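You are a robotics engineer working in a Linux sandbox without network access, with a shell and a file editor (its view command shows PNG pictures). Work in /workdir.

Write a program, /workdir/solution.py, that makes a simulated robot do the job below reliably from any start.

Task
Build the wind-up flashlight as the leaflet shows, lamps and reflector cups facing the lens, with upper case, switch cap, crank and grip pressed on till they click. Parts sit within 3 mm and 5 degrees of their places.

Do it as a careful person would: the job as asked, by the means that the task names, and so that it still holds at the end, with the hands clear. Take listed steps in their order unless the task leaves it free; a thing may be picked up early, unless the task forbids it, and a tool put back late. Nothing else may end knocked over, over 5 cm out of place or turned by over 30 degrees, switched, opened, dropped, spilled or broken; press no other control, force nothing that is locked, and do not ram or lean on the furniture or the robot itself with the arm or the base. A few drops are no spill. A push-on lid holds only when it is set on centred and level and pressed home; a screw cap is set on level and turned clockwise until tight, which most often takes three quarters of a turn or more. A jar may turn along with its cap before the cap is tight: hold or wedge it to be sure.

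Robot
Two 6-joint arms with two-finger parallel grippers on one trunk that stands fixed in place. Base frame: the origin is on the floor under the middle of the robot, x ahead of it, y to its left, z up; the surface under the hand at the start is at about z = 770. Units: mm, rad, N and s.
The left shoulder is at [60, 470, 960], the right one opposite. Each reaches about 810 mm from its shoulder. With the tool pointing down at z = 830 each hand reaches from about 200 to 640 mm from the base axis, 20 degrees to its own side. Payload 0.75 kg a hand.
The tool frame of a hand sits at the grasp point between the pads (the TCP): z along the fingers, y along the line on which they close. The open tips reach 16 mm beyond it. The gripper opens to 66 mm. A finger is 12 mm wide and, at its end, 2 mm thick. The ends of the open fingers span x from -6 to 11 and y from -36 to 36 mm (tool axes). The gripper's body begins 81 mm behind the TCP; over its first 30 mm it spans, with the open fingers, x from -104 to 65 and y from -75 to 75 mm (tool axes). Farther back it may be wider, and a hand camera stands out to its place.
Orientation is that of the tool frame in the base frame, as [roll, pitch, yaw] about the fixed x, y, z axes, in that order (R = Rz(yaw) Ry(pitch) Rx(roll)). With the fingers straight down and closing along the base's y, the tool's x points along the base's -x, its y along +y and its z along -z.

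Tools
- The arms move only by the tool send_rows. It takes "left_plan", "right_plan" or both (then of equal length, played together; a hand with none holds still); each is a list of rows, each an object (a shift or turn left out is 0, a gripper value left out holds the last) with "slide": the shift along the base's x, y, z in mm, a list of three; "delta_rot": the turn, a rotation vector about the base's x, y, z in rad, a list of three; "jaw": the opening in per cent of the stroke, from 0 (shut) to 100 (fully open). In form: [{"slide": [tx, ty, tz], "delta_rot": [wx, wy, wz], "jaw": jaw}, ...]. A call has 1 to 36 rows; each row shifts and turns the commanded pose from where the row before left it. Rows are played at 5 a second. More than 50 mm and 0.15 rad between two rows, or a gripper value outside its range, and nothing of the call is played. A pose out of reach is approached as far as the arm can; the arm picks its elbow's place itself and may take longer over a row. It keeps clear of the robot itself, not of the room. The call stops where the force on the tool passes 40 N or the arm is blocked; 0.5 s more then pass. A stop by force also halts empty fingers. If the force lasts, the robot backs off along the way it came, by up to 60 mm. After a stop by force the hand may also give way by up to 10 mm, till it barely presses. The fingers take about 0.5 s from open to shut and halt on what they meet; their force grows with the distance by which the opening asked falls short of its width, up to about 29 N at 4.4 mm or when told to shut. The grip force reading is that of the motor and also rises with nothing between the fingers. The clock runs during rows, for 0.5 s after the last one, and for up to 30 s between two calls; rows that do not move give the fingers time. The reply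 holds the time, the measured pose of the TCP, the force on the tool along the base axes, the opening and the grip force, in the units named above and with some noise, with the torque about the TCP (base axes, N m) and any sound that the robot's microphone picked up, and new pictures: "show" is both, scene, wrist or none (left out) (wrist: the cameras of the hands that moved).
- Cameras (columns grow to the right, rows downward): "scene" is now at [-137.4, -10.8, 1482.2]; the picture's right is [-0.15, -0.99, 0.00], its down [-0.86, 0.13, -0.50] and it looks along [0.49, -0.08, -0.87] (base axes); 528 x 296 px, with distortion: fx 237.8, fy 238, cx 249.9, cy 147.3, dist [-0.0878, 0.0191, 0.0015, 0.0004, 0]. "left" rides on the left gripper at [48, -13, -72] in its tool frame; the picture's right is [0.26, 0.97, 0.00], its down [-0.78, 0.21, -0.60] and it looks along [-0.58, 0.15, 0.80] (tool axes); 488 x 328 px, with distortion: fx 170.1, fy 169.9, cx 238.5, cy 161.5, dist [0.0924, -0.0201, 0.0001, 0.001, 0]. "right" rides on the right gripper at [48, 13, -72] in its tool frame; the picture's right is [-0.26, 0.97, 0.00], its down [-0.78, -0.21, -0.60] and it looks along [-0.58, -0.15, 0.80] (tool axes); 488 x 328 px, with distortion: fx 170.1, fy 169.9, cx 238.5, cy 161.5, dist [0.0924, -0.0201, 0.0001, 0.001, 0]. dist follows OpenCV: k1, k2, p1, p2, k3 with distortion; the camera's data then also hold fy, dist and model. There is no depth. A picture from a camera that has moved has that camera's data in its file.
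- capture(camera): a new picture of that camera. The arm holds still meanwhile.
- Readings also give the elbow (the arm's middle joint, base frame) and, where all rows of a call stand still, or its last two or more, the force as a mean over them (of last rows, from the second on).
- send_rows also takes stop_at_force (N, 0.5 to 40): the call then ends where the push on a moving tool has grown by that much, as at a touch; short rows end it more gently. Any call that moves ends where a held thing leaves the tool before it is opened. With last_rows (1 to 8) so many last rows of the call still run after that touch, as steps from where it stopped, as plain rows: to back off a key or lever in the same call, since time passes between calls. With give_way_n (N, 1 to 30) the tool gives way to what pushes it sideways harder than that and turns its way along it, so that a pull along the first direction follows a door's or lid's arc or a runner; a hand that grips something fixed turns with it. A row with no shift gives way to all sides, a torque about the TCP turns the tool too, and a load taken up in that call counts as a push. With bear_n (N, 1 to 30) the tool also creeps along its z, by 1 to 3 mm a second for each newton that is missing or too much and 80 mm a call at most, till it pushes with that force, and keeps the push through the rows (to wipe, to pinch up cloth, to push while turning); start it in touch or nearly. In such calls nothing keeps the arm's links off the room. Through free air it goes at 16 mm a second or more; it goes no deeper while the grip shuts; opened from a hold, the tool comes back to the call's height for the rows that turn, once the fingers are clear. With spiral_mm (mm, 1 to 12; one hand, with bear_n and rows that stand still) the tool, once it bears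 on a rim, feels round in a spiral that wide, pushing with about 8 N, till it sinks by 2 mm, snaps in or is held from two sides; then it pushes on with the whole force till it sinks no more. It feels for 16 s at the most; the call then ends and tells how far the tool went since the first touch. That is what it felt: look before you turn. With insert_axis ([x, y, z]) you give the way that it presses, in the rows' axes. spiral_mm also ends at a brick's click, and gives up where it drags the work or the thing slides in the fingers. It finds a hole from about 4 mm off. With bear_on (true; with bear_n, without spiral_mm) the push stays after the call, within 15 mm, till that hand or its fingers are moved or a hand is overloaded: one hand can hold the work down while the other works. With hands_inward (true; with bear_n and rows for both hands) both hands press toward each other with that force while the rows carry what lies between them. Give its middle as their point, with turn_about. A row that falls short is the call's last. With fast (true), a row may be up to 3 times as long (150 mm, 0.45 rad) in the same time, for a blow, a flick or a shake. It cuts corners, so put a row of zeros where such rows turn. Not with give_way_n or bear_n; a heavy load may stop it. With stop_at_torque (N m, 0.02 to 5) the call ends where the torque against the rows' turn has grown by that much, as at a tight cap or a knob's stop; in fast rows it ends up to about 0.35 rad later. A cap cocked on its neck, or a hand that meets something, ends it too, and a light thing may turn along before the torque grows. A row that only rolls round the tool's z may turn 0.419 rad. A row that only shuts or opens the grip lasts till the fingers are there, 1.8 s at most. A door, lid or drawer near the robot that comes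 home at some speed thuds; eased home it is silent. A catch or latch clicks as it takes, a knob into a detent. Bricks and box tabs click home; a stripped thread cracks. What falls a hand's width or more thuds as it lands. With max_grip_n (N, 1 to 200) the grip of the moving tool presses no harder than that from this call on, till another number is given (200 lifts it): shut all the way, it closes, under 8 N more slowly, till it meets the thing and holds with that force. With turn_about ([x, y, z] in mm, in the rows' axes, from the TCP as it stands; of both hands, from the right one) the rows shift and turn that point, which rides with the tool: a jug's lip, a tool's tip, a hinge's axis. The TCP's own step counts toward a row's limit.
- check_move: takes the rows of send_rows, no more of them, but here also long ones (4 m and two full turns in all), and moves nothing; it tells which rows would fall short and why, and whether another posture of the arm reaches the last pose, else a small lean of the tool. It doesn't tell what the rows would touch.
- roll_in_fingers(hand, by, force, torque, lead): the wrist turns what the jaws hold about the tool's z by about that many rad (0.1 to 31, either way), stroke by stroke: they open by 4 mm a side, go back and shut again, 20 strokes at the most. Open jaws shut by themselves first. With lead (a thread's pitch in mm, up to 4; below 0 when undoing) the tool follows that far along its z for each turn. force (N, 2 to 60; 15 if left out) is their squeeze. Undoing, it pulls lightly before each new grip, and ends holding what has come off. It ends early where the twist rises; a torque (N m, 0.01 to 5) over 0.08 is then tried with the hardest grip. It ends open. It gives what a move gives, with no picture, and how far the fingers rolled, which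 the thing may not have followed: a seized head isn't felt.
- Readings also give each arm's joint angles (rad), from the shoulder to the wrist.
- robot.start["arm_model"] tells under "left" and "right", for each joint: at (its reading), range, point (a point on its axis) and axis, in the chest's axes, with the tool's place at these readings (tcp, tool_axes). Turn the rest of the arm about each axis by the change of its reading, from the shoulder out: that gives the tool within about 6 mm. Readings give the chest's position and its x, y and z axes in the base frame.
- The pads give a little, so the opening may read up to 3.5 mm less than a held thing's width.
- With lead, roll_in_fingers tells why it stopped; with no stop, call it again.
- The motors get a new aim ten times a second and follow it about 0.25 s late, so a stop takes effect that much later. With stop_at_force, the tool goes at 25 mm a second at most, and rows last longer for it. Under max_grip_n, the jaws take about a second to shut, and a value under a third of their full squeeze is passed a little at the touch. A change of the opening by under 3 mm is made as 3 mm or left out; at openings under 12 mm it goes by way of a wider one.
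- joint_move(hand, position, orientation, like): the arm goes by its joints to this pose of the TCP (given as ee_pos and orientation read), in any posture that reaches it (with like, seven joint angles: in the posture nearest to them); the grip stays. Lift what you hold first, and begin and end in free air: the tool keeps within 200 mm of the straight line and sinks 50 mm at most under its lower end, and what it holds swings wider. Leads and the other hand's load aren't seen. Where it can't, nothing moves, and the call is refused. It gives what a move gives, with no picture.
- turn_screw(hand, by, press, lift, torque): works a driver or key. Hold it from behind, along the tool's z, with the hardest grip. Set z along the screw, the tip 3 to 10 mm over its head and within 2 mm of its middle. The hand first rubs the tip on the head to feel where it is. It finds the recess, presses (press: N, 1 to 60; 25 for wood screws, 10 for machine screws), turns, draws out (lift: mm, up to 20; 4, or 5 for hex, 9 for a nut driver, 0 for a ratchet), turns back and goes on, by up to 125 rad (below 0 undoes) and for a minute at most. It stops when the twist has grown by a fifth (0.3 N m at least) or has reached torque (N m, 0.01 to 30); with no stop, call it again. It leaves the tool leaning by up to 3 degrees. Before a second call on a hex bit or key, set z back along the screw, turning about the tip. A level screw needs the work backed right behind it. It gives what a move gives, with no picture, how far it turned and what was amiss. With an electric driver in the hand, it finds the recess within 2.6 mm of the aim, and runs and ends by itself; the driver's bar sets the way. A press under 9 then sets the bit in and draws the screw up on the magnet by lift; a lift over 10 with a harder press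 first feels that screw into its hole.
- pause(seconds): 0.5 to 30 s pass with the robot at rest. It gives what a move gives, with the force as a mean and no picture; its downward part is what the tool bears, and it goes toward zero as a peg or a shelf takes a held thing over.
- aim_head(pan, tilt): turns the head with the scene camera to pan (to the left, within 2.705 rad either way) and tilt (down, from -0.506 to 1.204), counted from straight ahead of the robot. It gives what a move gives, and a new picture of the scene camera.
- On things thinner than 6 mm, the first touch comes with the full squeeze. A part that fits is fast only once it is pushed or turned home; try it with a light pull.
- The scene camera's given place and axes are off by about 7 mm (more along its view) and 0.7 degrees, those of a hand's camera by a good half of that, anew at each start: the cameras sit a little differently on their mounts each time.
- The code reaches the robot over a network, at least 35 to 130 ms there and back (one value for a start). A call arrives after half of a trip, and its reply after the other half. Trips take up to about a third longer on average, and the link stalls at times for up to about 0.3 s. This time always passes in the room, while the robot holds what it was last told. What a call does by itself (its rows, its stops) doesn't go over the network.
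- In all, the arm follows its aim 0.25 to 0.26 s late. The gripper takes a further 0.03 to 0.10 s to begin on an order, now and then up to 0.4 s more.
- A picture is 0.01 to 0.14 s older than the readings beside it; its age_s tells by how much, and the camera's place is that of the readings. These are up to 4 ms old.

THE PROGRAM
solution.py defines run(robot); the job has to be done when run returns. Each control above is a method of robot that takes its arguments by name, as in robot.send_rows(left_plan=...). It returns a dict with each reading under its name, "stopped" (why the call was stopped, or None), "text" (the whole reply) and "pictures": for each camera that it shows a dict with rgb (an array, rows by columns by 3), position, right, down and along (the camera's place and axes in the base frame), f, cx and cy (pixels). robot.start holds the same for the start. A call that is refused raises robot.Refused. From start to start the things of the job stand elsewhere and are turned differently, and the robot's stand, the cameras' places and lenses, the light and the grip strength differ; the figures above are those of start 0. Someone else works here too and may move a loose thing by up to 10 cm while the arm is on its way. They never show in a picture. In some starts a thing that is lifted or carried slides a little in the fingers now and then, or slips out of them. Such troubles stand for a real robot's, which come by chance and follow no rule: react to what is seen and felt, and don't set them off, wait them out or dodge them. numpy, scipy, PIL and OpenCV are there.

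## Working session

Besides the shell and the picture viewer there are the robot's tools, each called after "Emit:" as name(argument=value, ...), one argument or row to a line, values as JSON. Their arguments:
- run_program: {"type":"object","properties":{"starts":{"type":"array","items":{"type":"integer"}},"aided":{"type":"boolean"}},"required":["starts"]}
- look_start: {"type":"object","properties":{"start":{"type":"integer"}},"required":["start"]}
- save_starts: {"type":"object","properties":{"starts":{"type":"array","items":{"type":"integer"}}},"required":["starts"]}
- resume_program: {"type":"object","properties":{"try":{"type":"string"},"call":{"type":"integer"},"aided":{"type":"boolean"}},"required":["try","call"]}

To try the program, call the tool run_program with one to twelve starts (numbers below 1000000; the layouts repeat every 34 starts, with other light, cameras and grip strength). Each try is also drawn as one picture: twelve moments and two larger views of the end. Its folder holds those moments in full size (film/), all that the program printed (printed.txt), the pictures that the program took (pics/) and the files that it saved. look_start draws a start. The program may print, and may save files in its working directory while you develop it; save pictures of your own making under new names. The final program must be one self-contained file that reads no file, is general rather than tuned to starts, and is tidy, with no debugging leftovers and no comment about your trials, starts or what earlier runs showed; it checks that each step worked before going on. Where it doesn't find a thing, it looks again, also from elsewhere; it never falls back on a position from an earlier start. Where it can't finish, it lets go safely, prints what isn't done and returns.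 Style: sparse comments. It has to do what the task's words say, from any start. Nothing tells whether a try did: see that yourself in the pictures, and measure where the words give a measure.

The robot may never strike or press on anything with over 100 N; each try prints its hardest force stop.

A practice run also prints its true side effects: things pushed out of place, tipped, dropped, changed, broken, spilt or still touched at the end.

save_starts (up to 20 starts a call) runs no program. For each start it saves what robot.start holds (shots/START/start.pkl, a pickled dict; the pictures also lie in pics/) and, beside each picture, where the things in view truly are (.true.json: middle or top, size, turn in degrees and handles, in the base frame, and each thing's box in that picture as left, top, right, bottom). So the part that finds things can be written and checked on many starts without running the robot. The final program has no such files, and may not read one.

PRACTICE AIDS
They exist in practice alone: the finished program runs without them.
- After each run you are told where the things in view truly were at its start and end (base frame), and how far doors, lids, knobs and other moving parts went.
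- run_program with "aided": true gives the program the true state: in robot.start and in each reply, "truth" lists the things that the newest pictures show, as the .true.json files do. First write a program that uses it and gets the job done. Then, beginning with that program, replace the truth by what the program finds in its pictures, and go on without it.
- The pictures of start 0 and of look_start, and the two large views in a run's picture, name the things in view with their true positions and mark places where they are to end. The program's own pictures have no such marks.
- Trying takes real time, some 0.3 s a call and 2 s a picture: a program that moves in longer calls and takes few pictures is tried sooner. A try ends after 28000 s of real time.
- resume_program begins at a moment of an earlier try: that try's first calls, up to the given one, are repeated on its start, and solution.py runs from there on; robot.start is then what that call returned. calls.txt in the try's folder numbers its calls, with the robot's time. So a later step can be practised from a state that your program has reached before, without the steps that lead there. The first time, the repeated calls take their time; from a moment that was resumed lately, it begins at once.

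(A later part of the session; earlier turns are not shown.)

```bash
cd /workdir && ls && cat lq.sh && wc -l src/*.py && sh lq.sh 047_176 280 430 200
```

```text
__pycache__
bench.pkl
boot.py
calib_bench.py
calib_bench2.py
calib_case.py
calib_finger.py
calib_parts.py
case_cal.pkl
crops.py
dev.py
e1.py
e10.py
e2.py
e3.py
e4.py
e5.py
e6.py
e7.py
e8.py
e9.py
ed.py
endpics.py
endtruth.py
final_045.py
findcase.py
fingers.pkl
kin.py
kinfit.py
layouts.json
lib0.py
lint.py
lq.sh
lv.py
mat.py
mk.sh
mont.py
off.py
pics
pm.py
revpics.py
rig.py
runs
shots
solution.py
src
src_032
src_035b
src_041
src_044
src_045
src_ctx13a
src_ctx6
src_old
start0
stub.py
t1.py
t10.py
t11.py
t12.py
t13.py
t14.py
t15.py
t16.py
t17.py
t18.py
t19.py
t2.py
t20.py
t21.py
t22.py
t23.py
t24.py
t25.py
t26.py
t27.py
t28.py
t29.py
t3.py
t30.py
t31.py
t32.py
t33.py
t34.py
t35.py
t36.py
t37.py
t38.py
t39.py
t4.py
t40.py
t41.py
t42.py
t43.py
t44.py
t45.py
t46.py
t47.py
t48.py
t49.py
t5.py
t50.py
t51.py
t52.py
t53.py
t54.py
t55.py
t56.py
t57.py
t58.py
t59.py
t6.py
t60.py
t61.py
t62.py
t63.py
t64.py
t65.py
t66.py
t67.py
t68.py
t69.py
t7.py
t70.py
t71.py
t72.py
t73.py
t74.py
t75.py
t8.py
t8b.py
t9.py
tab.py
up.py
v
views.pkl
xp.py
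python lv.py $1 $2 $3 1 | grep -v " ease \|~ track\|~ locate\|~ refit\|~ confirms\|~ grasp\|SAVED\|^[0-9]* ! " | awk '{k=$2 $3; if(k=="~in_hand" && p==k && n==$1) next; p=k; n=$1; print}' | cut -c1-${4:-165}
    84 src/a_geom.py
   128 src/b_shape.py
   293 src/c_view.py
   186 src/d_models.py
   128 src/e_kinematics.py
   234 src/f_arm.py
   268 src/g_plan.py
   256 src/h_search.py
   704 src/i_job.py
  2281 total
286 r lower 33.5,-14.9,26.1 z 26.1|1 23.3|2 22.1|2 22.1|5 21.8|8 > 33.1,-12.9 w13.6
290 < descend True
293 r grip 34.0,-13.9,21.2 z 21.2|-0 > 34.0,-13.9 w17.5
304 < track True second cell@34.2,-15.3,14.1 t1 TRUE 34.0,-14.0,14.0 t0 mis 0.5,-0.2,0.9
304 ==== DONE second cell@34.2,-15.3,14.1 t1 TRUE 34.0,-14.0,14.0 t0 mis 0.5,-0.2,0.9
304 ==== BUILD small gear robot time 632 real 678 cpu 79 MB 342
312 ~ inspect small gear sup 0.45/0.26 n354 at -190.1,-52.4,9.3 t0.2  TRUE -190.0,-52.0,9.0 t0
312 < inspect True small gear@-190.1,-52.4,9.1 t0 TRUE -190.0,-52.0,9.0 t0
312 > grasp left small gear@-190.1,-52.4,9.1 t0 T(6.9,0.0,24.0 l30) 11.60 0.00
320 l lower -188.8,-54.3,17.8 z 17.8|3 16.1|2 13.8|2 11.1|0 > -189.5,-53.9 w17.8
326 l grip -188.5,-53.0,10.9 z 10.9|1 > -188.5,-53.0 w9.4
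331 ~ in_hand small gear sup 0.22/0.26 n80 at -28.9,0.0,60.6 t0.2  TRUE -29.0,0.0,60.0 t0
333 ~ in_hand small gear sup 0.21/0.26 n79 at -29.2,0.8,42.9 t0.1  TRUE -29.0,1.0,43.0 t0
333 > descend left -6.2,0.0,24.2 -32.1,0.2,17.1 0.00
339 l lower -30.8,0.8,34.7 z 34.7|0 32.7|1 31.4|1 29.0|1 28.2|4 28.1|6 > -30.5,0.9 w9.4
344 < descend True
347 l grip -31.8,0.1,26.2 z 26.2|2 > -31.8,0.1 w14.3
357 < track True small gear@-31.9,0.2,26.6 t0 TRUE -32.0,0.0,26.0 t0 mis 0.5,0.4,0.4
357 ==== DONE small gear@-31.9,0.2,26.6 t0 TRUE -32.0,0.0,26.0 t0 mis 0.5,0.4,0.4
357 ==== BUILD middle gear robot time 726 real 757 cpu 84 MB 342
365 ~ inspect middle gear sup 0.33/0.15 n344 at -153.2,61.5,3.0 t19.9  TRUE -153.0,61.0,3.0 t20
365 < inspect True middle gear@-153.3,61.5,3.1 t20 TRUE -153.0,61.0,3.0 t20
365 > grasp left middle gear@-153.3,61.5,3.1 t20 T(-7.6,0.0,22.6 l38) 11.60 0.00
374 l lower -154.4,64.8,12.9 z 12.9|0 11.4|1 9.8|1 8.5|1 7.1|2 4.5|2 > -154.3,64.6 w18.2
383 l grip -153.5,64.9,6.1 z 6.1|1 > -153.5,64.9 w9.4
388 ~ in_hand middle gear sup 0.31/0.15 n113 at -5.4,-2.1,58.0 t0.4  TRUE -5.0,-2.0,58.0 t1
390 ~ in_hand middle gear sup 0.36/0.15 n113 at -5.4,0.7,46.0 t0.2  TRUE -5.0,1.0,46.0 t0
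390 > descend left 8.6,-0.0,23.1 -8.1,-0.1,21.9 -0.00
396 l lower -5.8,1.5,41.0 z 41.0|-1 38.3|-0 36.5|0 34.5|1 33.0|2 32.8|3 > -5.9,0.4 w9.4
401 < descend True
402 l grip -6.6,-0.2,29.1 z 29.1|0 > -6.6,-0.2 w14.3
413 < track True middle gear@-8.1,-0.5,28.9 t1 TRUE -8.0,0.0,29.0 t0 mis 0.3,-0.0,0.5
413 ==== DONE middle gear@-8.1,-0.5,28.9 t1 TRUE -8.0,0.0,29.0 t0 mis 0.3,-0.0,0.5
413 ==== BUILD drive gear robot time 828 real 834 cpu 89 MB 342
420 ~ inspect drive gear sup 0.39/0.15 n339 at -183.1,-120.4,12.5 t0.8  TRUE -183.0,-120.0,13.0 t0
420 < inspect True drive gear@-183.0,-120.3,12.6 t1 TRUE -183.0,-120.0,13.0 t0
420 > grasp right drive gear@-183.0,-120.3,12.6 t1 T(-6.1,0.0,24.5 l30) 9.00 0.00
427 r lower -184.4,-120.8,21.0 z 21.0|2 20.6|1 20.1|2 17.8|2 > -184.7,-120.0 w14.7
```

```bash
cd /workdir && cat src/i_job.py
```

```text
# ---------------------------------------------------------------- keeping track of the bench

class Missing(Exception):
    """Something that cannot be found; the job ends."""


class Part:
    """felt: the hand has just left it where it is thought to be; odds: the log odds that it is that way round;
    dislike: extra costs of grasps already tried."""

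    def __init__(self, name, kind, host=None, place=I4):
        self.name, self.kind, self.host, self.place = name, kind, host, place
        self.pose, self.built, self.snapped, self.felt, self.odds = None, False, False, False, 0.0
        self.dislike = np.zeros((2, len(kind.grasps)))

    @property
    def centre(self):
        return apply(self.pose, self.kind.middle)

    @property
    def seat(self):
        T = self.host.pose @ self.place
        return frame(self.place[:3, :3], T[:3, 3]) if self.host.kind.spins else T

    def misplacement(self):
        """How far the part is beside its seat and above it, and by how many degrees it is turned."""
        D = inv(self.seat) @ self.pose @ self.kind.turns
        off, axes = apply(D[0], self.kind.middle) - self.kind.middle, [2] if self.kind.spins else [0, 1, 2]
        return norm(off[:2]), off[2], np.arccos(np.clip(D[:, axes, axes].min(1).max(), -1, 1)) / DEG

    def sits(self, leniency=1.0):
        """The pictures tell the tilt of a small part only roughly, but one that is perched on its seat is well off."""
        beside, above, turned = self.misplacement()
        return np.hypot(beside, above) < 2.3 * leniency and turned < (3.5 + 70 / self.kind.radius) * leniency

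    def is_engaged(self):
        beside, above, turned = self.misplacement()
        return beside < 5 and above < self.kind.entry - 1 and turned < 16

    def is_on_case(self):
        return self.pose is not None and (np.abs(self.centre[:2]) < [78, 30]).all()


def kit():
    """The parts by name, as far as the leaflet and the fixtures tell where they are."""
    parts = {'lower case': Part('lower case', LOWER_CASE)}
    for name, kind, host, place in STEPS:
        parts[name] = Part(name, kind, parts[host], place)
    for name, x in zip(('lower case', 'lamp board', 'lens'), (0, *HOLDERS)):
        parts[name].pose = shift(x)
    return parts


# Where each arm looks on its side of the bench, and from which direction.
SURVEY = [(30, -30, (0, -0.5, 1)), (20, 0, (0.7, 0, 1)), (60, 0, (-0.4, -0.5, 1)), (60, -130, (0.3, 0.3, 1)),
          (200, -130, (0, -0.3, 1)), (310, -110, (-0.3, 0, 1)), (290, 20, (0, -0.4, 1)), (230, 65, (-0.2, -0.3, 1)),
          (150, 30, (0.4, -0.3, 1))]


class Workshop:
    """The robot at its bench: it keeps track of the arms, the cameras and the parts."""

    def __init__(self, robot):
        self.robot, self.kit = robot, kit()
        self.arms = [Arm(robot, name) for name in ('left', 'right')]
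        self.parts = [self.kit[step[0]] for step in STEPS]
        self.active, self.views, self.strays, self.random = None, [], [], np.random.default_rng(0)

    def bodies(self, *but):
        return [(p.kind.shape, p.pose) for p in self.parts if p.pose is not None and p not in but]

    def scenery(self, *but):
        return [(FIXTURES if self.kit['lower case'] in but else BENCH, I4), (TABLE_TOP, I4)] + self.bodies(*but)

    def terrain(self, *but):
        return Terrain([(BENCH, I4)] + self.bodies(*but) + self.strays)

    def go(self, arm, T, jaw, terrain, load=np.zeros((0, 3)), spare=0):
        points = np.vstack([finger_points(max(arm.width, jaw or 0))[::7], BODY, load])
        for _ in range(2):
            arm.travel(T, lambda S: terrain.lift(shift(z=-spare) @ S, points) if terrain else 0, jaw)
            if norm(gap(T, arm.pose) * [1, 1, 1, 200, 200, 200]) < 30:
                return
        raise Trouble(f'the {arm.name} arm does not get there')

    def park(self, arm):
        T = arm.calibration.room @ frame(DOWN, (300, -430 * arm.side, 1000))
        self.go(arm, T, 66, self.terrain() if arm.calibration.room is not I4 else None)

    def use(self, arm):
        if self.active not in (None, arm):
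            self.park(self.active)
        self.active = arm

    def find_bench(self):
        for arm in self.arms:
            self.park(arm)
        for pan, tilt in (0, 1.0), (0, 0.85), (0.25, 0.95), (-0.25, 0.95):
            bench = bench_in(self.robot.aim_head(pan=pan, tilt=tilt)['pictures']['scene'])
            if bench is not None:
                for arm in self.arms:
                    arm.calibration.room = inv(bench)
                return
        raise Missing('the lower case was not found')

    def loosen(self, mm):
        for arm in self.arms:
            arm.calibration.loosen(mm)

    def place_view(self, arm, shot, tries=2, learn=True, held=()):
        """The view of a shot, placed by the bench that it shows, and how well that fits; it also calibrates the arm."""
        origin = np.zeros(3)
        T, doubt = arm.calibration.expect(shot[1], origin)
        view = arm.view(*shot)
        view.bodies += [(shape, inv(arm.mount) @ H) for shape, H in held]
        others = self.scenery()[1:]
        fit = hunt([view], BENCH, I4, inv(doubt), others, tries)
        if learn and fit.score < 0.35:
            pushed = np.diag([1, 1, 0, 0, 0, MAT_LEVER ** -2]) * 7 ** 2
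            wide = hunt([view], BENCH, I4, inv(doubt + pushed), others, 8)
            if wide.score > max(1.2 * fit.score + 0.03, 0.27):
                fit = wide
                self.loosen(7)
        if fit.score > 0.15:
            view.pose = inv(fit.T) @ view.pose
            if learn:
                arm.calibration.learn(shot[1], origin, inv(fit.T) @ T, inv(fit.info))
        return view, fit.score

    def look(self, arm, held=()):
        return self.place_view(arm, arm.shot(), held=held)[0]

    def survey_shots(self, arm, vary=0.0):
        self.use(arm)
        terrain, shots, mirror = self.terrain(), [], np.array([arm.side, 1, 1])
        for x, y, wish in SURVEY:
            change = self.random.normal(size=(2, 3)) * [[20, 20, 0], [0.3, 0.3, 0]] * vary
            target, wish = np.array([[x, y, 0], wish]) * mirror + change
            T = lookout(arm, terrain, target, 205, wish, 60)[0]
            if T is not None:
                with suppress(Trouble):
                    self.go(arm, T, 66, terrain, spare=45)
                    shots.append(arm.shot())
        return shots

    def calibrate(self, arm):
        """Surveys the arm's side of the bench and learns the arm's errors from it; returns the views."""
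        blank = arm.calibration
        for vary in 0, 1, 1:
            shots, results = self.survey_shots(arm, vary), []
            arm.find_fingers(shots)
            for first in range(3):
                arm.calibration = deepcopy(blank)
                order = shots[first:3] + shots[:first] + shots[3:]
                scores = [self.place_view(arm, shot, (32, 12, 8, 4)[min(k, 3)])[1] for k, shot in enumerate(order)]
                results.append((np.mean(scores[:4]), arm.calibration))
                if results[-1][0] > 0.36:
                    break
            score, arm.calibration = max(results, key=lambda r: r[0])
            if score > 0.2:
                return [self.place_view(arm, shot, learn=False)[0] for shot in shots]
            arm.calibration = blank
        raise Missing(f'the {arm.name} camera does not find the bench')

    def survey(self):
        return [self.place_view(arm, shot)[0] for arm in self.arms for shot in self.survey_shots(arm, 1)]

    def take_stock(self, views):
        """Checks where the loose parts are thought to be, and looks for those that are not there."""
        loose = [self.kit[name] for name in EASIEST_TO_TELL if not self.kit[name].built]
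        for part in loose:
            nearest = [] if part.pose is None else nearest_views(views, part.centre, 3)
            if nearest and self.fit(part, nearest, 2, 3).support < 0.55 * part.kind.plain:
                part.pose = None
        for part in loose:
            if part.pose is None:
                fit = find(part.kind, views, self.bodies())
                part.pose = fit and fit.T

    def close_views(self, centre, bearings=(0, 100, -100, 180, 50, -50), distance=140):
        """Three views of a place from different sides."""
        terrain, views, eyes = self.terrain(), [], []
        first = self.active if abs(centre[0]) < 80 else self.arms[int(centre[0] > 0)]
        for arm in sorted(self.arms, key=lambda arm: arm is not first):
            home = unit((apply(arm.calibration.room, shoulder(arm.side)) - centre) * [1, 1, 0])
            for bearing in bearings:
                T = lookout(arm, terrain, centre, distance, rot(EZ * bearing * DEG) @ home * 0.75 + EZ, 25)[0]
                if T is None or any(norm((T @ arm.mount)[:3, 3] - eye) < 40 for eye in eyes):
                    continue
                self.use(arm)
                eyes.append((T @ arm.mount)[:3, 3])
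                with suppress(Trouble):
                    self.go(arm, T, 66, terrain)
                    views.append(self.look(arm))
                if len(views) == 3:
                    break
            if len(views) > 1:
                self.views = views
                return views
        raise Trouble('the place cannot be seen')

    def more_views(self, centre):
        with suppress(Trouble):
            return self.close_views(centre, (50, -50, 140, -140, 0), 112)
        return []

    def is_free(self, kind, T):
        """Looks whether anything unknown lies where a part is to be put down, and keeps that in mind."""
        known = len(self.strays)
        with suppress(Trouble):
            for mask, _ in Overview(self.close_views(apply(T, kind.middle)), self.bodies()).blobs():
                cells = Overview.CELLS[mask]
                if (np.abs(apply(inv(T), cells) - kind.middle) < kind.size / 2 + 10).all(1).any():
                    self.strays.append((Shape([box(*zip(cells.min(0), cells.max(0) + 25 * EZ), VOID)], 1000), I4))
        return len(self.strays) == known

    def fit(self, part, views, mm, degrees, tries=1):
        """A fit of a part near where it is thought to be."""
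        info = about(spread(mm, degrees), part.pose[:3, :3] @ part.kind.middle)
        return hunt(views, part.kind.shape, part.pose, info, self.scenery(part), tries)

    def refit_host(self, part, views):
        """The case is loose in its jig and takes along what is built into it; the crank has play of its own."""
        lower, upper, crank = (self.kit[name] for name in ('lower case', 'upper case', 'crank'))
        case = upper if upper.snapped else lower
        level = frame(rot(EZ * heading(case.pose)), (*case.pose[:2, 3], case.place[2, 3]))
        fit = hunt(views, case.kind.shape, level, spread([0.6, 0.6, 0.25], [0.3, 0.3, 0.6]), self.scenery(case))
        if fit.support > 0.4 * case.kind.plain:
            moved = fit.T @ inv(case.pose)
            for other in self.kit.values():
                if other.built or other in (lower, case):
                    other.pose = moved @ other.pose
        if part.host is crank:
            fit = hunt(views, CRANK.shape, crank.pose, spread([0.6, 0.6, 0.4], [1.5, 1.5, 4]), self.scenery(crank), 4)
            if fit.support > 0.4 * CRANK.plain:
                crank.pose = fit.T

    def track(self, part, views, least=0.5):
        """Fits a part that is on the case; whether it shows."""
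        self.refit_host(part, views)
        plain = part.kind.plain
        best, fit = self.fit(part, views, [0.8, 0.8, 1.5], 2.5, 2), self.fit(part, views, [3, 3, 4], 10, 16)
        if fit.support > max(1.25 * best.support + 0.02, 0.55 * plain):
            best = fit
        if best.support < 0.62 * plain and not part.built and not part.snapped:
            fit = self.fit(part, views, [8, 5, 6], 25, 96)
            others = [(BENCH, I4)] + self.bodies(*(p for p in self.parts if not p.built))
            if fit.support > max(1.5 * best.support, 0.55 * plain) and not intrudes(part.kind, fit.T, others, 2.5):
                best = fit
        if best.support > least * plain:
            part.pose = best.T
        return best.support > least * plain

    def inspect(self, part, centre, least=1.0):
        """Looks at a place from near by; whether the part rests there."""
        kind, views = part.kind, self.close_views(centre)
        rivals = [p for p in self.parts if not p.built and p.pose is not None and norm(p.centre - centre) < 12]
        others = self.scenery(part, *rivals)
        fit, stayed = locate(kind, views, centre, others, 4), False
        if part.pose is not None:
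            fit = max(fit, polish(kind, views, self.fit(part, views, [2, 2, 1], 3), others, 3), key=merit)
            stayed = part.felt and norm(apply(fit.T, kind.middle) - part.centre) < 6
        doubted = [p for p in self.parts if not p.built and p.kind is not UPPER_CASE]
        if not convinces(kind, fit, 0.6 if stayed else least) or intrudes(kind, fit.T, self.bodies(part, *doubted)):
            return False
        if kind.wrong is not None:
            T, end = fit.T, kind.wrong[::-1]
            odds = part.odds * np.round(end @ T[:3, :3].T @ part.pose[:3, :3] @ end) if stayed else 0.0
            fit, part.odds = right_way_round(kind, views, T, others, odds)
            if part.odds < 0.14:
                fit, part.odds = right_way_round(kind, views + self.more_views(apply(T, kind.middle)), T, others, odds)
        for rival in rivals:
            rival.pose = None
        part.pose = fit.T
        return True

    def seek(self, part):
        """Finds a part, looking ever more widely; someone may have moved it."""
        if part.is_on_case():
            views = self.close_views(part.centre)
            if self.track(part, views) or self.track(part, views + self.more_views(part.centre), 0.28 if part.felt else 0.45):
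                return
        if part.pose is not None:
            if self.inspect(part, part.centre):
                return
            part.pose, part.felt = None, False
            fit = find(part.kind, self.views, self.bodies())
            if fit and self.inspect(part, apply(fit.T, part.kind.middle)):
                return
        for least, count in (1.0, 3), (0.9, 5), (0.85, 7), (0.75, 4):
            views, tried = self.survey(), []
            self.take_stock(views)
            spots = [] if part.pose is None else [part.centre]
            spots += candidates(part.kind, views, self.bodies(part))[:count]
            spots += candidates(part.kind, views, self.bodies(*(p for p in self.parts if not p.built)))[:4]
            del views
            for spot in spots:
                if all(norm(spot - other) > 12 for other in tried):
                    tried.append(spot)
                    if self.inspect(part, spot, least):
                        return
                    part.pose = None
        raise Missing(f'the {part.name} was not found')


# ---------------------------------------------------------------- handling the parts
< truncated lines 309-380 >
...ver(arm, start, 0.7)
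        return weights[0] > 1.25 * weights[1]

    def in_hand(self, arm, host=False):
        """Looks how the part sits in the fingers, and with host where its seat is; returns how far it has slid."""
        part, H, width = self.held

        def distance(S):
            return np.abs(apply(S, part.kind.shape.points) - apply(H, part.kind.shape.points)).max()

        self.check_hold(arm)
        view = self.hand_view(arm)
        (now, weight), (slid, slid_weight) = (self.fit_held(arm, view, H, wide) for wide in (False, True))
        if slid_weight > 1.55 * weight and (distance(slid) < 2.5 or self.confirms(arm, slid, now)):
            now = slid
        self.held = part, now, width
        if host:
            view.bodies.append((part.kind.shape, inv(arm.mount) @ now))
            self.refit_host(part, [view])
        return distance(now)

    def carry(self, arm, T, options, offset, play, host=False):
        """Brings the held part to an offset from the pose T, or from a better one of options if it slides in the fingers."""
        part, H, width = self.held
        near, far = shift(*offset), shift(*offset + 14 * EZ)
        self.convey(arm, far @ T @ inv(H))
        for looks in range(5):
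            before = part.seat if host else I4
            slid = self.in_hand(arm, host)
            H, moved = self.held[1], (part.seat if host else I4) @ inv(before)
            T, options = moved @ T, [(moved @ S, cost) for S, cost in options]
            if slid < 1.5 and looks:
                return T
            if slid > 2:
                T = best_place(arm, part.kind, H, options, self.terrain(), width + play)
                if T is None:
                    break
                if norm(gap(T @ inv(H), arm.pose)[3:]) > 12 * DEG:
                    self.convey(arm, far @ T @ inv(H))
            self.hover(arm, near @ T @ inv(H), 0.7)
        raise Trouble(f'the {part.name} has slid in the fingers')

    def let_go(self, arm, play):
        part, H, width = self.held
        if arm.width > 0.7:
            part.pose = arm.pose @ H
        arm.ease()
        arm.grip(min(max(width, arm.width) + play + 0.5, 66))
        self.held = None
        self.loosen(1.0)
        arm.rise(18)

    def put_down(self, arm, T):
        T = self.carry(arm, T, [(shift(z=z) @ T, z) for z in (0, 2, 4)], 10 * EZ, PICK_PLAY)
        arm.lower(PAD, apply(T @ inv(self.held[1]), PAD), -0.3)
        self.held[0].felt = True
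        self.let_go(arm, PICK_PLAY)

    def hook_over(self, arm, point, goal, depth):
        """Lowers the upper case tilted, so that its low wall shoves the loose plates clear of the other; whether it is in."""
        level = arm.pose

        def tilted(side, y, z):
            R = rot(EX * side * 9 * DEG) @ level[:3, :3]
            return frame(R, goal + (0, side * y, z) - R @ point)

        sides = np.array([1, -1, 0])
        costs = strain(arm, np.array([tilted(side, 0, 12) for side in sides])) + [2, 2, 0] * self.random.random(3) + [0, 0, 12]
        side = sides[costs.argmin()]
        self.hover(arm, tilted(side, -3.5, 26))
        arm.settle(point, goal + (0, -3.5 * side, 21), 0.5)
        arm.lower(point, goal - 3.5 * side * EY, 16)
        for y in side * np.array([2.3, 2.8, 1.5]):
            arm.ease()
            arm.settle(point, goal + (0, y, 16.2), 0.6, 4)
            if arm.lower(point, goal + y * EY, 8.5) < 9.2:
                break
        else:
            return False
        arm.line(tilted(0, 0, 7.5))
        arm.settle(point, goal + 6.5 * EZ, 0.6, 3)
        return arm.lower(point, goal, depth) < 5

    def descend(self, arm, point, goal, depth):
        """Lowers a point of the held part to a depth over its seat, feeling for the way in; whether it is in."""
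        kind, snaps = self.held[0].kind, arm.snaps
        caught = max(min(kind.entry - 2 - kind.give, 0.62 * kind.entry), depth + 1)
        if kind.aside.any():
            arm.settle(point, goal + 0.7 * kind.aside + EZ * (kind.entry + 1.5), 1.0, 3)
        arm.settle(point, goal + EZ * (kind.entry + 1.8), 0.35)
        heights = [np.inf, arm.lower(point, goal, depth - 0.7 * kind.give, kind.entry - 1.5 - kind.give)]
        while caught < heights[-1] < heights[-2] - 1.5 and arm.snaps == snaps:
            arm.feel_round(3.5)
            heights.append(apply(arm.pose, point)[2] - goal[2])
        return heights[-1] <= caught and abs(apply(arm.pose, point)[0] - goal[0]) < 4.5 or arm.snaps > snaps

    def insert(self, arm, T):
        """Sets the held part into its seat and pushes it home."""
        part, snaps = self.held[0], arm.snaps
        kind = part.kind

        def rise():
            return apply(T, kind.middle)[2] - apply(part.seat, kind.middle)[2]

        def mark(X):
            """The point of the tool that is to meet the seat's point X, and that place."""
            point = apply(self.held[1] @ inv(T) @ shift(z=rise()) @ part.seat, X)
            return point, apply(part.seat, X + EZ * kind.entry) - EZ * kind.entry

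        for _ in range(3):
            T = self.carry(arm, T, seats(part), kind.aside + EZ * (kind.entry + 9 - rise()), SEAT_PLAY, True)
            point, goal = mark(kind.nose)
            engaged = (self.hook_over if kind is UPPER_CASE else self.descend)(arm, point, goal, rise())
            self.check_hold(arm)
            if engaged:
                break
            arm.ease()
            self.loosen(1.0)
            arm.rise(max(goal[2] + kind.entry + 8 - apply(arm.pose, point)[2], 6))
        else:
            part.odds -= 1.2 * kind.spins
            raise Trouble(f'the {part.name} does not find its seat')
        point, goal = mark(np.zeros(3))
        if arm.snaps == snaps and apply(arm.pose, point)[2] - goal[2] > rise() + 1.5 + kind.clicks:
            arm.lower(point, goal, rise(), np.inf, 8)
        if kind.clicks:
            part.snapped = arm.snaps > snaps or arm.push(point, 31, goal[2] - 2.5 - 2 * kind.give)
        part.felt = self.holds(arm) and norm(apply(arm.pose, point) - goal - EZ * rise()) < 9
        self.let_go(arm, SEAT_PLAY)
        part.pose = shift(z=-rise()) @ T

    def press(self, part):
        """Presses a part home with the shut fingertips; whether there was room to."""
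        kind, terrain = part.kind, self.terrain()
        top = apply(part.pose, kind.top) if kind.clicks else part.centre + kind.top - kind.middle
        poses = LOOKOUTS.copy()
        poses[:, :3, 3] = top + EZ * 3 - poses[:, :3, :3] @ PAD
        choices = [cheapest(poses, strain(arm, poses) + (arm is not self.active), lambda T: terrain.crowding(T, 0))
                   for arm in self.arms]
        arm, (T, _) = min(zip(self.arms, choices), key=lambda choice: choice[1][1])
        if T is None:
            return False
        self.use(arm)
        self.go(arm, shift(z=22) @ T, 0, terrain)
        self.look(arm)
        self.hover(arm, shift(z=8) @ T)
        self.look(arm)
        tips = PAD + np.array([[-4.85, 0, 0], [4.85, 0, 0]])
        lowness = np.exp(-(tips - PAD) @ T[2, :3] / 0.7)
        point, snaps = lowness @ tips / lowness.sum(), arm.snaps
        depth = -max(part.misplacement()[1], 0) - 3 - kind.give
        arm.settle(point, top + EZ * 3)
        height = arm.lower(point, top, depth, 0, 7)
        if kind.clicks and not part.snapped:
            part.snapped = arm.snaps > snaps or height > depth + 0.4 and arm.push(point, 33, top[2] + depth - 2)
        arm.ease()
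        self.loosen(1.0)
        arm.rise(15)
        return True

    def move(self, part, goals):
        """Makes one move of a part toward one of goals; None stands for its seat."""
        for graze in 0, 0.5, 2, 4:
            move = plan(self.arms, part, goals or seats(part), self.terrain(part), graze)
            if move is not None:
                break
        else:
            return False
        k, grasp, part.pose, T, last = move
        arm, width, to_seat = self.arms[k], part.kind.widths[grasp], last and not goals
        if not to_seat and len(self.strays) < 4 and not self.is_free(part.kind, T):
            return True
        part.dislike[k, grasp] += 1.0
        part.dislike[k, part.kind.widths == width] += 0.7
        self.grasp(arm, part, part.kind.grasps[grasp], width, graze)
        start, part.felt = apply(arm.pose, PAD), False
        arm.rise(max(part.kind.entry + 5, 12) if part.is_on_case() else 12)
        if not self.holds(arm):
            if arm.width > 0.7:
                arm.lower(PAD, start, 2)
            raise Trouble(f'the {part.name} has slipped')
        part.pose = None
        if to_seat:
            self.insert(arm, T)
        else:
            self.put_down(arm, T)
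        return True

    def make_room(self, part):
        """Takes away the loose part that lies nearest to one that cannot be reached."""
        self.strays = []
        near = [p for p in self.parts if not p.built and p is not part and p.pose is not None
                and norm(p.centre - part.centre) < p.kind.radius + part.kind.radius + 45]
        for other in sorted(near, key=lambda p: norm(p.centre - part.centre) - p.kind.radius)[:2]:
            self.seek(other)
            if self.move(other, resting_places(other.kind, self.terrain())):
                return
        raise Trouble(f'the {part.name} cannot be grasped')

    def free_hand(self):
        """After a mishap: lifts the hand clear and puts down what it still holds."""
        arm = self.active
        near = self.terrain().clearance(arm.pose[None], finger_points(arm.width))[0] < 3
        if self.held is None:
            if near or arm.force > arm.TOUCH:
                arm.ease()
                arm.rise(25)
            return
        part, H, width = self.held
        arm.grip(0)
        if part.pose is not None or arm.width < 0.7 or near and not self.holds(arm):
            pose, under = part.pose, apply(arm.pose, PAD) * [1, 1, 0]
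            self.let_go(arm, SEAT_PLAY if part.is_on_case() else PICK_PLAY)
            part.pose = set_down(part.kind, np.eye(3), under) if pose is None else pose
            return
        arm.ease()
        arm.rise(12)
        terrain, R = self.terrain(), (arm.pose @ H)[:3, :3]
        hanging = [(shift(z=z) @ set_down(part.kind, R, spot), 6 + z / 2)
                   for spot in terrain.free_spots(20) for z in (0, 4, 10, 18)]
        T = best_place(arm, part.kind, H, resting_places(part.kind, terrain) + hanging, terrain, arm.width + PICK_PLAY)
        if T is None:
            raise Trouble(f'there is no room to put the {part.name} down')
        self.convey(arm, shift(z=15) @ T @ inv(H))
        arm.lower(PAD, apply(T @ inv(H), PAD), -0.3)
        part.felt = self.holds(arm)
        self.let_go(arm, PICK_PLAY)

    def build(self, part):
        """Goes on with a part until it is seen in its seat, or has clicked."""
        part.built, pressed, self.strays = False, False, []
        for _ in range(16):
            try:
                self.free_hand()
                if part.snapped:
                    self.track(part, self.close_views(part.centre))
                else:
                    self.seek(part)
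                part.built = part.snapped if part.kind.clicks else part.sits()
                if part.built:
                    return
                pressed = not pressed and part.is_engaged() and self.press(part)
                if not pressed and not self.move(part, None):
                    self.make_room(part)
            except Trouble as trouble:
                print(f'{part.name}: {trouble}')
        raise Missing(f'the {part.name} does not go into its place')

    def review(self):
        """Before the case is closed: builds anew what has come out of its seat."""
        inner = [p for p in self.parts if p.built]
        for x in -30, 50:
            views = self.close_views(np.array([x, 0, 20.0]))
            for part in inner:
                if abs(part.centre[0] - x) < 40 and self.track(part, views) and not part.sits(1.5):
                    part.built = False
        for part in inner:
            if not part.built:
                self.build(part)

    def swing_crank(self, by):
        """Takes the crank by its grip, lifts its arm level and winds it on by an angle."""
        crank, grip = self.kit['crank'], self.kit['grip']
        level = frame(rot(EZ * heading(crank.pose)), crank.seat[:3, 3])
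        path = [level @ turn(EZ * a) for a in np.linspace(0, by, 2 + int(abs(by) / 0.2))]
        motions = np.array(path + [path[-1] @ turn(-3 * DEG * EY)]) @ inv(crank.pose)
        k, grasp, grip.pose = plan_stroke(self.arms, grip, motions, self.terrain(grip))
        arm = self.arms[k]
        grip.dislike[k, grasp] += 0.5
        self.grasp(arm, grip, GRIP.grasps[grasp], GRIP.widths[grasp])
        start, crank_in_hand = arm.pose, inv(arm.pose) @ crank.pose
        for T in motions @ start:
            arm.line(T, free=False)
            arm.step(PAD, apply(T, PAD), free=False)
            crank.pose = arm.pose @ crank_in_hand
        self.let_go(arm, PICK_PLAY)

    def rest_crank(self):
        """Sees to it that the crank's arm lies on the switch cap and its hub is down."""
        crank, grip = self.kit['crank'], self.kit['grip']
        for _ in range(8):
            try:
                self.free_hand()
                views = self.close_views(crank.centre)
                self.refit_host(crank, views)
                crank.pose = hunt(views, CRANK.shape, crank.pose, spread(1.5, [3, 3, 7]), self.scenery(crank, grip), 16).T
                grip.pose = grip.seat
                left = wrap(heading(self.kit['upper case'].pose) + np.pi - heading(crank.pose))
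                if abs(left) > 10 * DEG:
                    self.swing_crank(np.clip(left, -0.9, 0.9))
                elif angle(crank.pose[:3, 2], EZ) < 5.3 * DEG or not self.press(crank):
                    return
            except Trouble as trouble:
                print(f'crank: {trouble}')
        raise Missing('the crank does not rest on the switch cap')

    def work(self):
        self.find_bench()
        self.take_stock(sum((self.calibrate(arm) for arm in self.arms), []))
        for part in self.parts:
            if part.kind is UPPER_CASE:
                self.review()
            self.build(part)
        self.rest_crank()

    def withdraw(self):
        for _ in range(2):
            with suppress(Trouble):
                self.free_hand()
        for _ in range(2):
            with suppress(Trouble):
                if self.active:
                    self.park(self.active)
                return


def run(robot):
    builder = Builder(robot)
    try:
        builder.work()
        print('The flashlight is built.')
    except (Trouble, Missing) as trouble:
        print(f'Stopped: {trouble}. Not mounted:', ', '.join(p.name for p in builder.parts if not p.built) or 'nothing')
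    finally:
        builder.withdraw()
```

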